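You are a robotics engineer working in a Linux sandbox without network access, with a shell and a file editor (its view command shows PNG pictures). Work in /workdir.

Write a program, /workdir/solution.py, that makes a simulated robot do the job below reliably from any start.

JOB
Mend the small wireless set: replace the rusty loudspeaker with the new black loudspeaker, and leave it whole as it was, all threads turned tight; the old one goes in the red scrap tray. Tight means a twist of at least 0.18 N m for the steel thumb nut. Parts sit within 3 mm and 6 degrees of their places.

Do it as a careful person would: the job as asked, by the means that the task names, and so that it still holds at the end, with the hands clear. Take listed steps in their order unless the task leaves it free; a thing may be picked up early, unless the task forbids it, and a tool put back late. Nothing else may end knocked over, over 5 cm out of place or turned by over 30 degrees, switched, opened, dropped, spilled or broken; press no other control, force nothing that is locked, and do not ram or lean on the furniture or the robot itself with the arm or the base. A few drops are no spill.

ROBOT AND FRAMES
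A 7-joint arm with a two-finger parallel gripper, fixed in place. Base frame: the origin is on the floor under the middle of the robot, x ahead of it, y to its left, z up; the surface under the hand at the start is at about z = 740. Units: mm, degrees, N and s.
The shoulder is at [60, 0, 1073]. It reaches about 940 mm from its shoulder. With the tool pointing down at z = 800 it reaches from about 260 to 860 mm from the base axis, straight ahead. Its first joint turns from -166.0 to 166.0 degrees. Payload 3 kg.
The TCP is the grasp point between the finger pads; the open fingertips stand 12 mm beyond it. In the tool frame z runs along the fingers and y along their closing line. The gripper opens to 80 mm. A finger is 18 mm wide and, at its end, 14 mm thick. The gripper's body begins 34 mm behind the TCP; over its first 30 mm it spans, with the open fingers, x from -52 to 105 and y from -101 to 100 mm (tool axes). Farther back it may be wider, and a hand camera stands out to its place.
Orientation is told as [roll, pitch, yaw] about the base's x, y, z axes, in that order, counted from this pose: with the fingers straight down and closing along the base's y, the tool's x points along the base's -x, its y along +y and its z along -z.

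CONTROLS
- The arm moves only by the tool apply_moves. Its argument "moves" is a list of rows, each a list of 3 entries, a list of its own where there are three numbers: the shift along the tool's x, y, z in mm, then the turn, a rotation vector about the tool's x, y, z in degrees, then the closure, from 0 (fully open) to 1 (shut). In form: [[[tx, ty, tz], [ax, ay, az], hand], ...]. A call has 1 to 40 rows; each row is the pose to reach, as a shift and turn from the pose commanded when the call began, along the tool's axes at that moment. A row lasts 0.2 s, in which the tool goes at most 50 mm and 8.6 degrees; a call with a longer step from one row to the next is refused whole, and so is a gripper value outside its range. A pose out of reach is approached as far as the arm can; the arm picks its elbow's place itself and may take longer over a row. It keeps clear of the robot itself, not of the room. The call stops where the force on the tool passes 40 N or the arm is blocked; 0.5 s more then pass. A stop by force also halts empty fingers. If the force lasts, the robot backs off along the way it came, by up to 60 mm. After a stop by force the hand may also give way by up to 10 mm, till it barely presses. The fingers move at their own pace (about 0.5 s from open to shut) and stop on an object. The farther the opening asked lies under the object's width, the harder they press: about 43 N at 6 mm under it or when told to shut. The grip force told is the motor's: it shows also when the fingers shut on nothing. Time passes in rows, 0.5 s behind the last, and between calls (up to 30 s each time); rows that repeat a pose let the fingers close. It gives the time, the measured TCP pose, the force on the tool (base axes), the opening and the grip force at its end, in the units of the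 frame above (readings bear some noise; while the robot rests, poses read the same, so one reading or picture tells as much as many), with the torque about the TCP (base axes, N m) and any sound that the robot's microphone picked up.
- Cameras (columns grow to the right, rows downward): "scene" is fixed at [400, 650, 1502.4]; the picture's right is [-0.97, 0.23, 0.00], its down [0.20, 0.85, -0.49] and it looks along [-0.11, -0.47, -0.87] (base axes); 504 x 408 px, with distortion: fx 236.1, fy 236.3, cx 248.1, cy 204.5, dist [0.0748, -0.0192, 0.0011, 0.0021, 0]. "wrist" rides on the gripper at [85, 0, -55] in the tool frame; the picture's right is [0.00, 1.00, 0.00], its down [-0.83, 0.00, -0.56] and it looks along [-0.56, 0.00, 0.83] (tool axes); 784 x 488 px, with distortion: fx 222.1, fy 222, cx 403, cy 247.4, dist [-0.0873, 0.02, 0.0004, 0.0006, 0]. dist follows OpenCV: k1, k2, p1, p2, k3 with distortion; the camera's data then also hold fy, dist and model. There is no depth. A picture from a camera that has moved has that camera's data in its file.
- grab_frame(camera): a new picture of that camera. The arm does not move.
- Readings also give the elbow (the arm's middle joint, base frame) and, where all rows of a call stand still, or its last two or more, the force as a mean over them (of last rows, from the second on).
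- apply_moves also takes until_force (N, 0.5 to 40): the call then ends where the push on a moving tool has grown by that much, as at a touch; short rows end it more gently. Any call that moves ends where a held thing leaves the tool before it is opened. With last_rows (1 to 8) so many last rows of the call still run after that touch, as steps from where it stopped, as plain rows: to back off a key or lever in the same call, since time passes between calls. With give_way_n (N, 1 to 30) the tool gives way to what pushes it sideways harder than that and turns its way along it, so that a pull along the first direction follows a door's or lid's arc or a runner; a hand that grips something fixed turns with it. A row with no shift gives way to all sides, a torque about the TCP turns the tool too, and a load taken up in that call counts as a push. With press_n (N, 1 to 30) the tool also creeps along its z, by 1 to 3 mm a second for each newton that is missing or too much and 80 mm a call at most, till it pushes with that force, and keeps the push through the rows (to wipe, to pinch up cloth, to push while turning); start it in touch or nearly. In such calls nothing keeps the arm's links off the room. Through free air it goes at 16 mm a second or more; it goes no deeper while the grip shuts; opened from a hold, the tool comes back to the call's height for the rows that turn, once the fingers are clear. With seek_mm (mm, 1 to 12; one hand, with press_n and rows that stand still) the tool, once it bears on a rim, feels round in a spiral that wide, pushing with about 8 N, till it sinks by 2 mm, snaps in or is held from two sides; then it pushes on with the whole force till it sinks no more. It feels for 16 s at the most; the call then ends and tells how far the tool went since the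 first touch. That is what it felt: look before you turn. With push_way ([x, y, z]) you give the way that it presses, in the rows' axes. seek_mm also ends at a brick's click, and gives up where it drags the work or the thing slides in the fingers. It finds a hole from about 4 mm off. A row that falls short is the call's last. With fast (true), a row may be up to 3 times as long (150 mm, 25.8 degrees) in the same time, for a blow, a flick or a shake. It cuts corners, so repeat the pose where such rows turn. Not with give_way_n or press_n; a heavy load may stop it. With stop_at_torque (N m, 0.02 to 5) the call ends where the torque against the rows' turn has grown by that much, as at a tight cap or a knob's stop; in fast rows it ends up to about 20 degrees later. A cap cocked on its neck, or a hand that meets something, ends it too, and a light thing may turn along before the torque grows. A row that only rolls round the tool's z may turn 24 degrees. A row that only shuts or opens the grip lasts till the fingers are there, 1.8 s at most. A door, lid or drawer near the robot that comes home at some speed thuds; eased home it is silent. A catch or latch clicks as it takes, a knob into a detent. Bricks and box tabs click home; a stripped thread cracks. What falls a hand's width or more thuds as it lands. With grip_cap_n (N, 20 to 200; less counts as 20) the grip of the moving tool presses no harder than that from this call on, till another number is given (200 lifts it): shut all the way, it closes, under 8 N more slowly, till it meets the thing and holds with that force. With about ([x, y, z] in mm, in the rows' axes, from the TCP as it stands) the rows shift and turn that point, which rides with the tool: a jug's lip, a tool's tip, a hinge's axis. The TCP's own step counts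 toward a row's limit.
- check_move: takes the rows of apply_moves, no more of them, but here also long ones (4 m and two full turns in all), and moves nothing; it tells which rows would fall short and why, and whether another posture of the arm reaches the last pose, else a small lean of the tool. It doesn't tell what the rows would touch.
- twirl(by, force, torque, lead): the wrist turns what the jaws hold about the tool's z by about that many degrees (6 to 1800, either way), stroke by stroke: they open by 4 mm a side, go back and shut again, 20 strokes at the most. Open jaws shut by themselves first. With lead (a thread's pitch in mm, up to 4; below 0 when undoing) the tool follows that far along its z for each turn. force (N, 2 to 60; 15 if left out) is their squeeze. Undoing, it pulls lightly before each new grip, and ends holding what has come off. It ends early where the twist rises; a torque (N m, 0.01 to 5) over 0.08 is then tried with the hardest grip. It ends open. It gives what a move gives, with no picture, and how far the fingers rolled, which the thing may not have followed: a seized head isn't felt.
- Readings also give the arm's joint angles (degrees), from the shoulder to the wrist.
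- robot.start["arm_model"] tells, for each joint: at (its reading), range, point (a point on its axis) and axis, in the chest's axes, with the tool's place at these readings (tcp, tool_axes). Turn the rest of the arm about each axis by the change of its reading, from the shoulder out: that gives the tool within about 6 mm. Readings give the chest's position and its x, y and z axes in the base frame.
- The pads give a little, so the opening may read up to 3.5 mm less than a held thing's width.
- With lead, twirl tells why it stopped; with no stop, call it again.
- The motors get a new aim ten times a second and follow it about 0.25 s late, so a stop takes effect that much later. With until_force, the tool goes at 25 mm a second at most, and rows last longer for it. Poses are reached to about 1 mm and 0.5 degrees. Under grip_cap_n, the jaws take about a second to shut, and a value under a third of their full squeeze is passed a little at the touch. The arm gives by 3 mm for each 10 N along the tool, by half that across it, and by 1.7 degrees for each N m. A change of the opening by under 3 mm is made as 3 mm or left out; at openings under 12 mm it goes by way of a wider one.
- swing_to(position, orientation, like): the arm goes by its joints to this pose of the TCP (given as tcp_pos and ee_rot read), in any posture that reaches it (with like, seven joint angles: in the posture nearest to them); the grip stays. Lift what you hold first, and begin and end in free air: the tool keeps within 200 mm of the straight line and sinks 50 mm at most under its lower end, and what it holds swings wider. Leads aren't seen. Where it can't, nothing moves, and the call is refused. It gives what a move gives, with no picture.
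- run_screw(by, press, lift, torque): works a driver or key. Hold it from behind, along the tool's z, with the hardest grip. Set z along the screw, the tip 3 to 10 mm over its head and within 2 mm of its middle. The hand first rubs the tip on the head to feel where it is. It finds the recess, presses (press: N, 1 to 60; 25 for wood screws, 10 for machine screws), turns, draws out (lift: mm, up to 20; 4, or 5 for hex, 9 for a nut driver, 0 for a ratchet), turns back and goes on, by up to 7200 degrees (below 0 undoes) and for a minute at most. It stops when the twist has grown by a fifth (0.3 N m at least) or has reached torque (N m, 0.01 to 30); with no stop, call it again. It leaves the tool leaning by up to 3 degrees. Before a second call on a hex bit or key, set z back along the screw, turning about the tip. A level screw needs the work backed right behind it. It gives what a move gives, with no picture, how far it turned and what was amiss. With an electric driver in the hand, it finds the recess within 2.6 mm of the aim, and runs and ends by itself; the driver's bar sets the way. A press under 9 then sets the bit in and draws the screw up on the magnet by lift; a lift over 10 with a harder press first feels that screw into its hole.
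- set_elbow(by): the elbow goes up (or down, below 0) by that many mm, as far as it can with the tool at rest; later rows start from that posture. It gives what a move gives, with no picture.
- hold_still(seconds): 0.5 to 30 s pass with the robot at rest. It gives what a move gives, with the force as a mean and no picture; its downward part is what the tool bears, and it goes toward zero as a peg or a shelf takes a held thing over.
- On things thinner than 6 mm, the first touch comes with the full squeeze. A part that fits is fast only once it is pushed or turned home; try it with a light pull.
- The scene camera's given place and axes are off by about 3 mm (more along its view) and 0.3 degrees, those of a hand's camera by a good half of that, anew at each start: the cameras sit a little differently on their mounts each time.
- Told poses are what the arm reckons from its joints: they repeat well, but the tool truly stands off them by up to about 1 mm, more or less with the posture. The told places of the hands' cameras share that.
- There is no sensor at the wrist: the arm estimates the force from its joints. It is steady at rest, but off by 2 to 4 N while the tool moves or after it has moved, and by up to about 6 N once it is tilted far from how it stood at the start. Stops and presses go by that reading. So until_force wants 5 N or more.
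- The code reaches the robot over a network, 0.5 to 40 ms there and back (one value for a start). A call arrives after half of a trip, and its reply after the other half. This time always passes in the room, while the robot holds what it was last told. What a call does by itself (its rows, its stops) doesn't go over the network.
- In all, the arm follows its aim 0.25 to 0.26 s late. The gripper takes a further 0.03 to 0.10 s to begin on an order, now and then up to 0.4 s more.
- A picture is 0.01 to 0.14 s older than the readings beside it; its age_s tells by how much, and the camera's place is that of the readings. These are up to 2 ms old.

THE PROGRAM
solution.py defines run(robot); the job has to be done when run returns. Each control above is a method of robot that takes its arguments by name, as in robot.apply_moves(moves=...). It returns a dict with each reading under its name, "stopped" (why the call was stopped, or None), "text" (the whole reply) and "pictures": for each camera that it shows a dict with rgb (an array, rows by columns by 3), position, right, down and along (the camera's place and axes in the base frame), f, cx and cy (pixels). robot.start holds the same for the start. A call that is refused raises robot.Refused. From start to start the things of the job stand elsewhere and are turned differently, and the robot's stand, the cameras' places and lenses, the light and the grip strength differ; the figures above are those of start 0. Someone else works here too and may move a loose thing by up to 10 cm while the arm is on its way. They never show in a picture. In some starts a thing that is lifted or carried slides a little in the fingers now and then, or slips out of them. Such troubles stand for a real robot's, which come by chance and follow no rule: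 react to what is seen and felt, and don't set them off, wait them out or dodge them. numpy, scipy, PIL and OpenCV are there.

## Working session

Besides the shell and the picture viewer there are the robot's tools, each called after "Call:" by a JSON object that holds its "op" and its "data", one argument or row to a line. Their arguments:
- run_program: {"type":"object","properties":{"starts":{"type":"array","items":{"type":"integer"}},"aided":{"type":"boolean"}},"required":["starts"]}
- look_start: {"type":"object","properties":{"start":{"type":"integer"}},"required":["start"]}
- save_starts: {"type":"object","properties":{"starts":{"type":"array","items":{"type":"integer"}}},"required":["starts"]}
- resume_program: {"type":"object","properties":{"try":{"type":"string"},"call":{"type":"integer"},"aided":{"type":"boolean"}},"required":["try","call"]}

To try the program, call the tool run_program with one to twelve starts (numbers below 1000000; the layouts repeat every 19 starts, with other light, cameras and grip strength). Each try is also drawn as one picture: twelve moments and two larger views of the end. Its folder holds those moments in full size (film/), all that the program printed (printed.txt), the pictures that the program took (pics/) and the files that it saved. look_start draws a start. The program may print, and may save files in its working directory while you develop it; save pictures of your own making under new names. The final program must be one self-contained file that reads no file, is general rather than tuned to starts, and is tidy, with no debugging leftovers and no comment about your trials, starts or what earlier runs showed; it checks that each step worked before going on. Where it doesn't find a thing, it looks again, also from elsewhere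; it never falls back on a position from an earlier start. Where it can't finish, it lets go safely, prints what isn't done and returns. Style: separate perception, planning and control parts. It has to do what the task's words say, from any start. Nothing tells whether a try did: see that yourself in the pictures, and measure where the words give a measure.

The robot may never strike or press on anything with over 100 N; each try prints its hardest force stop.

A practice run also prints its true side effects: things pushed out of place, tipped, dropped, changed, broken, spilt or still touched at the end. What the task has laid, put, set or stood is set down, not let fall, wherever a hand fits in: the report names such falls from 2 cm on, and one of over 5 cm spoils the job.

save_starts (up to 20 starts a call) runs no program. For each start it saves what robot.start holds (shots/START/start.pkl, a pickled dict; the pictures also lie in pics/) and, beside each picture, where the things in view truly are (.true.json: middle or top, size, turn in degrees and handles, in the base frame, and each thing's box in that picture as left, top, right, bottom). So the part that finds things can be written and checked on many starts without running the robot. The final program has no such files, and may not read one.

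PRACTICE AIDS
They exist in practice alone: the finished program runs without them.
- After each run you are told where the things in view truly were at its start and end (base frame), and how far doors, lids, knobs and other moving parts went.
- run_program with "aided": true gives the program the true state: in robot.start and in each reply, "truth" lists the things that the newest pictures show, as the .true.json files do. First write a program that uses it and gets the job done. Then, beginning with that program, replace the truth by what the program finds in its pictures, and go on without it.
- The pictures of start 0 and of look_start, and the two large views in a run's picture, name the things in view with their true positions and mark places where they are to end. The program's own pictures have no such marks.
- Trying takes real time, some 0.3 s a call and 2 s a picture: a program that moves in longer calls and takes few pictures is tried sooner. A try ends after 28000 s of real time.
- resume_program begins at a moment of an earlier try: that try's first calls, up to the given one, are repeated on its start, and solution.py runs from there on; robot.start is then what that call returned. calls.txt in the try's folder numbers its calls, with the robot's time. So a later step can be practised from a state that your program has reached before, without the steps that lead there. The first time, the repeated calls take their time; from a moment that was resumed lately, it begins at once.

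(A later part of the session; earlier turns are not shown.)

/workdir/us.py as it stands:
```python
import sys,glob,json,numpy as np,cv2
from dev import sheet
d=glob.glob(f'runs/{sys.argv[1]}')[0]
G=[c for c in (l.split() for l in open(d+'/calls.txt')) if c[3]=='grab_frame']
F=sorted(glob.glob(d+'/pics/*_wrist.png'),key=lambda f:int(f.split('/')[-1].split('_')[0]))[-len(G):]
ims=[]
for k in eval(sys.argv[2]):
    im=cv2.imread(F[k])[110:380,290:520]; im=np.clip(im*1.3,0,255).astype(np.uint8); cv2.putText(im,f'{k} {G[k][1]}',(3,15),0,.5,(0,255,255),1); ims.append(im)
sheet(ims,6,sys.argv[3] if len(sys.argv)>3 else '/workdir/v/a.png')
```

View /workdir/v/m1.png

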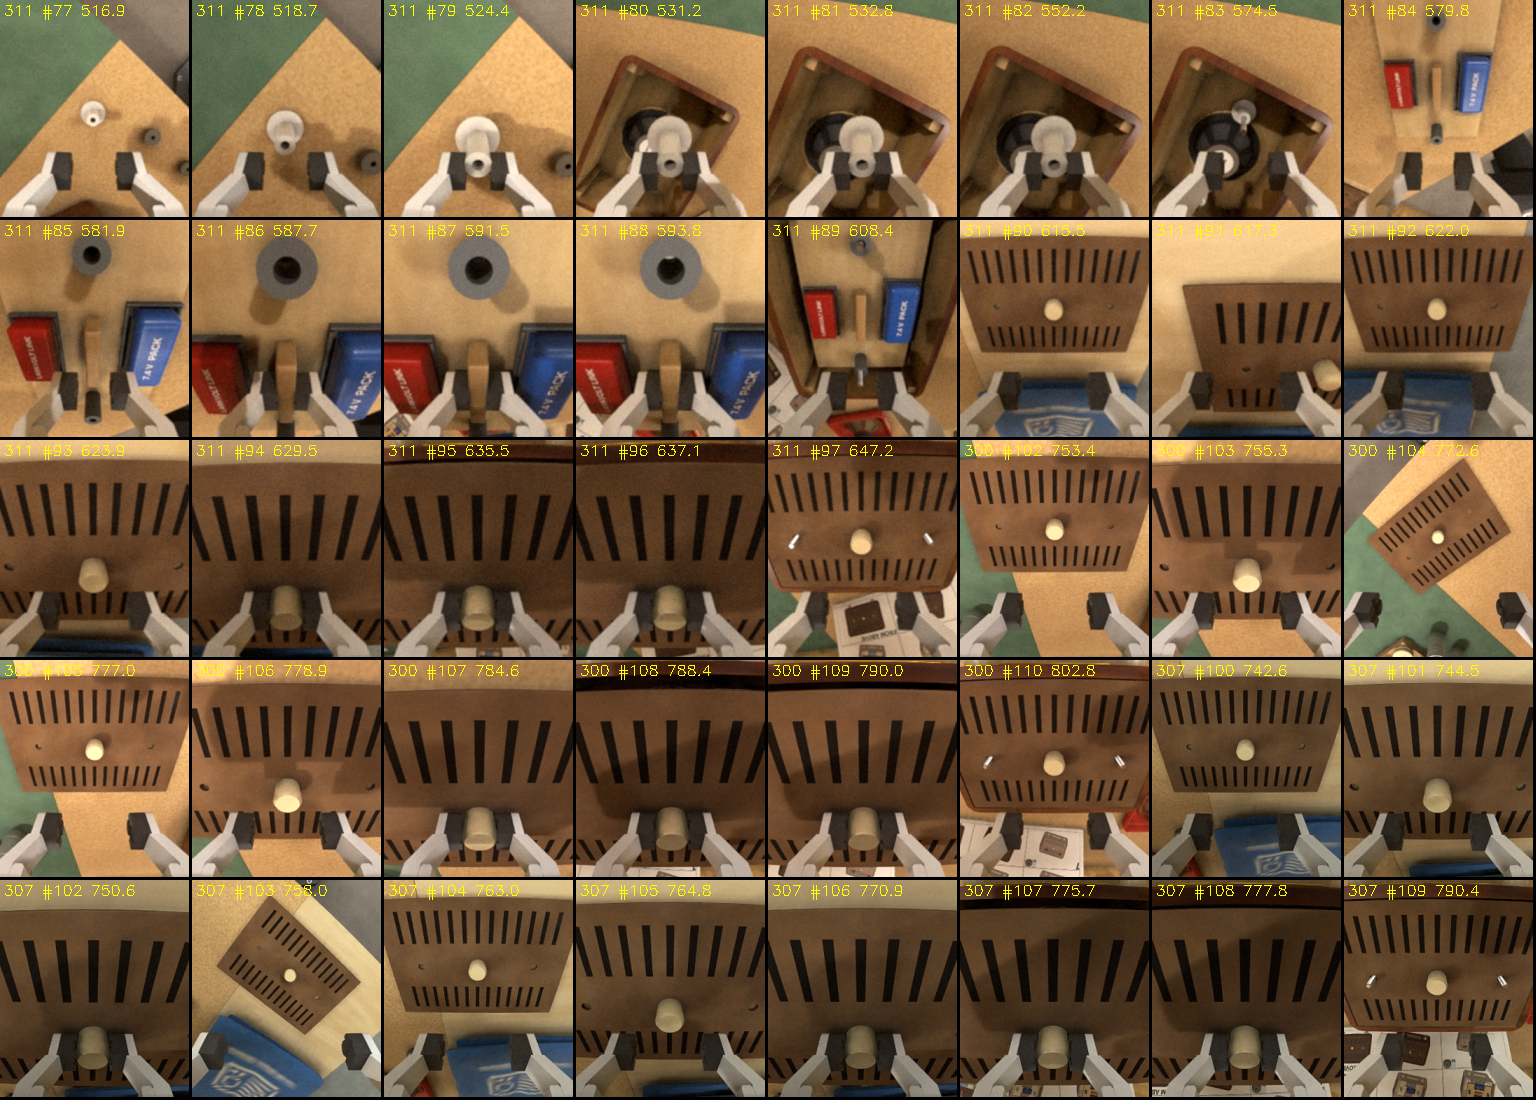

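View /workdir/v/m2.png

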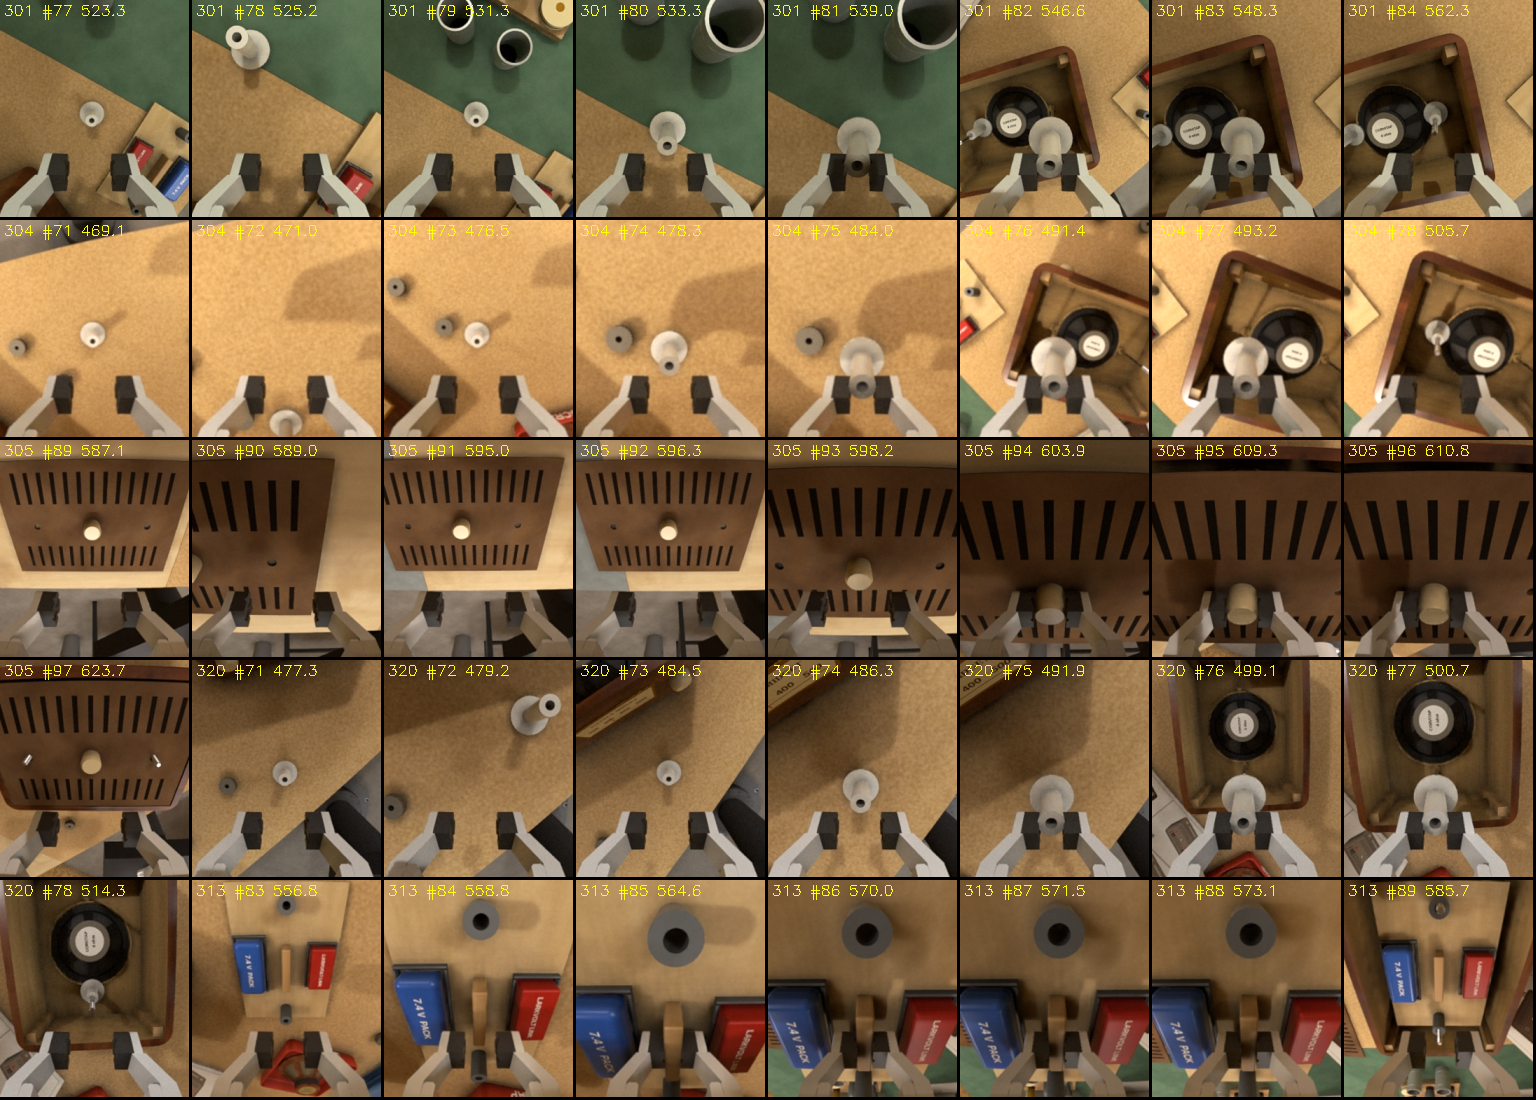

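View /workdir/v/m3.png

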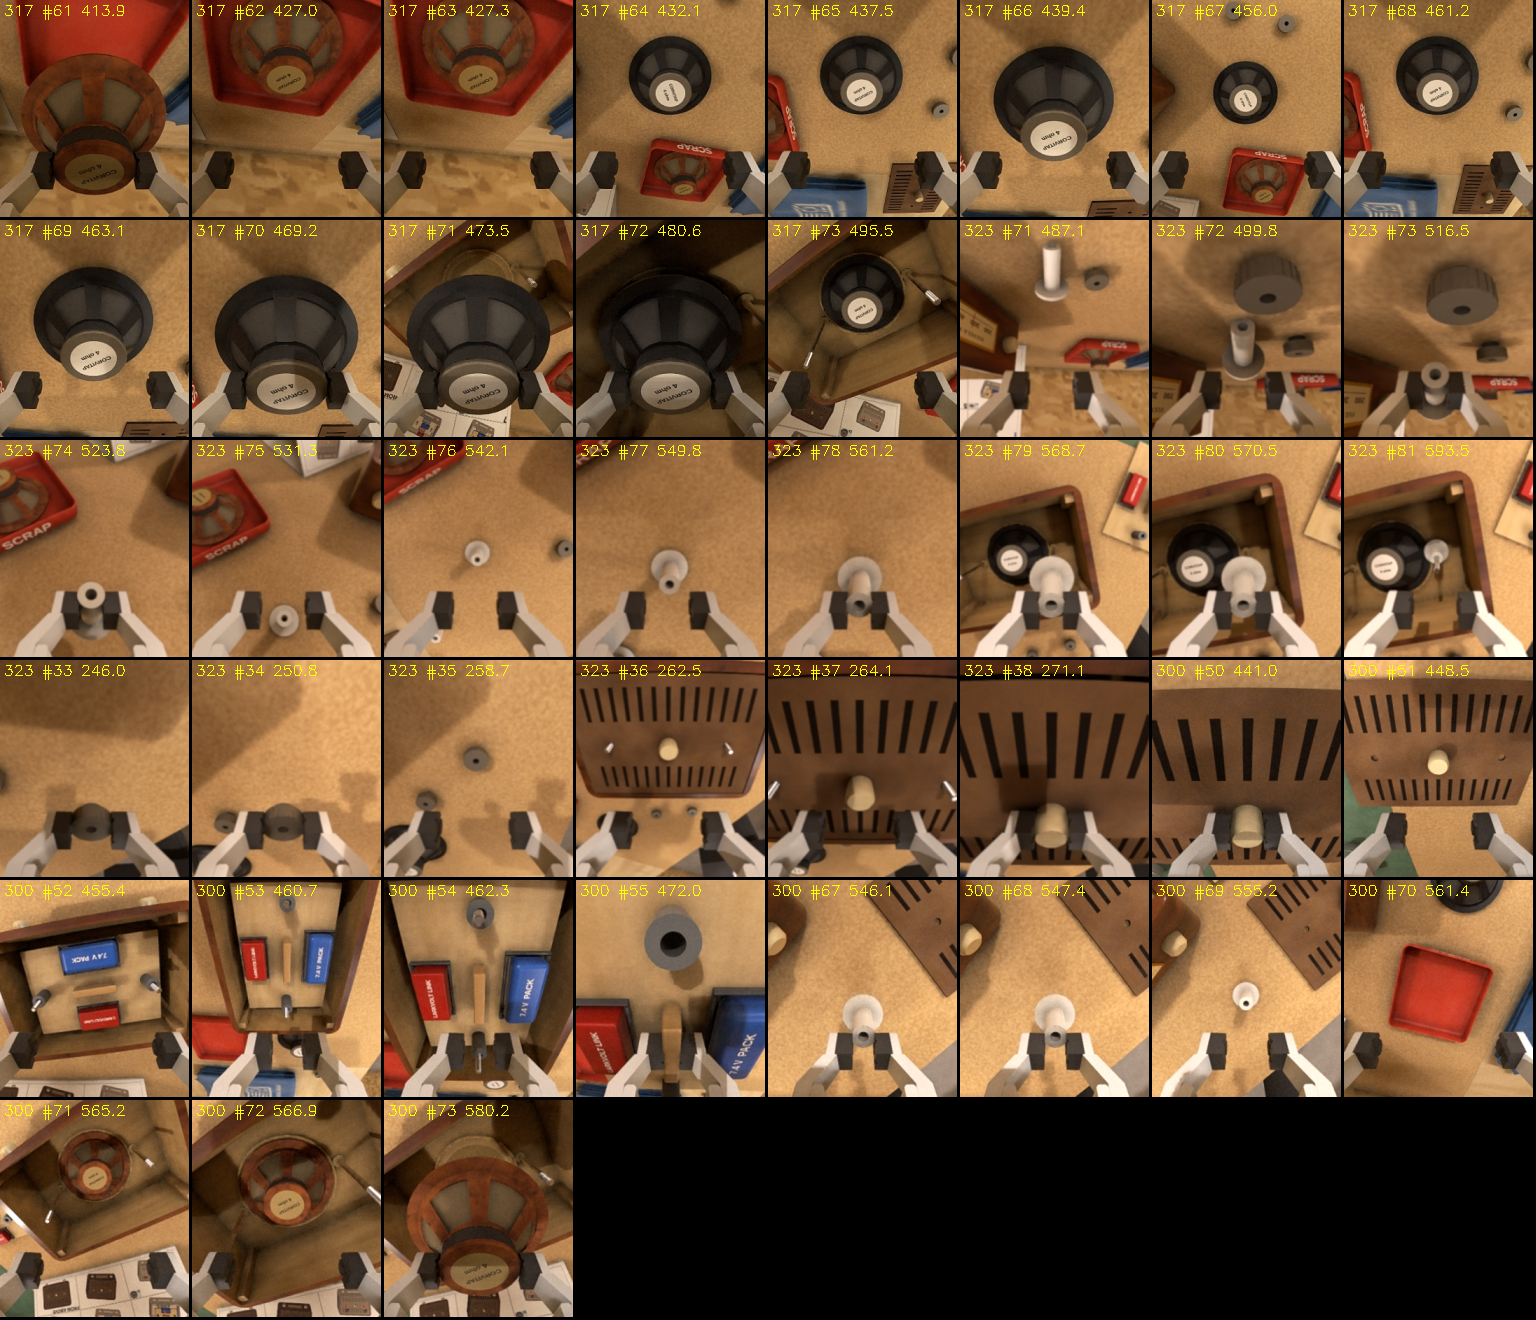

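```bash
cd /workdir && python3 us.py 047_start311 "[70,74,75,76,80,83]" v/m4.png; cmp solution.py runs/048_start323/solution.py && cmp solution.py runs/047_start300/solution.py && echo "solution.py is the tested file"; grep -nE "^(import|from) " solution.py; grep -nE "[^._a-z]open\(|np\.load|pickle|imread|imwrite|truth|/workdir" solution.py; grep -n "print(" solution.py
```

```text
solution.py is the tested file
10:from functools import cached_property, lru_cache
11:from itertools import product
13:import cv2
14:import numpy as np
15:from scipy.spatial import ConvexHull
16:from scipy.spatial.transform import Rotation
1657:    def open(self, width):
898:            footprints |= self.footprint(shape, pose, 14)
926:    def footprint(self, shape, pose, margin=0.0):
1465:            free &= ~bench.footprint(shape, pose, 15)
1470:                        free &= ~bench.footprint(shape, pose, 10)
1491:        to_cabinet = distances(~bench.footprint(CABINET, self.scene.cabinet.pose))
1504:            margin = cv2.erode(room, bench.footprint(shape, frame(yaw=yaw))[window, window].astype(np.uint8))
2281:            print(f"Stopped: {trouble}.  Not done: " + "; ".join(name for name, _ in stages[number:]) + ".")
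2283:    print("The set is mended.")
```

View /workdir/v/m4.png

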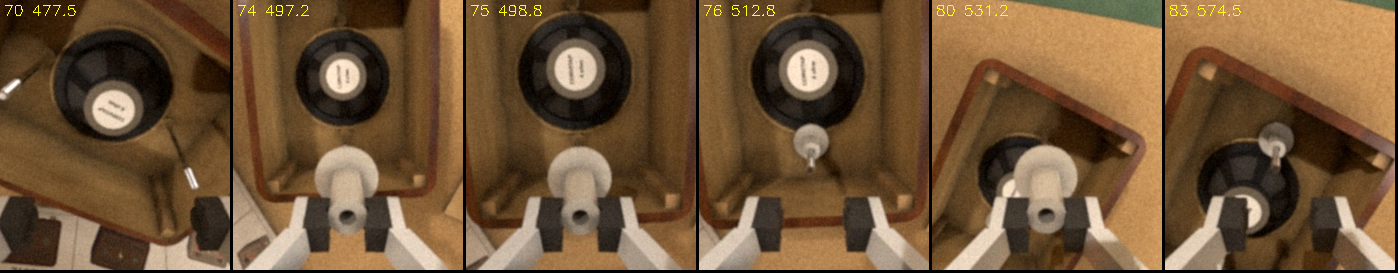

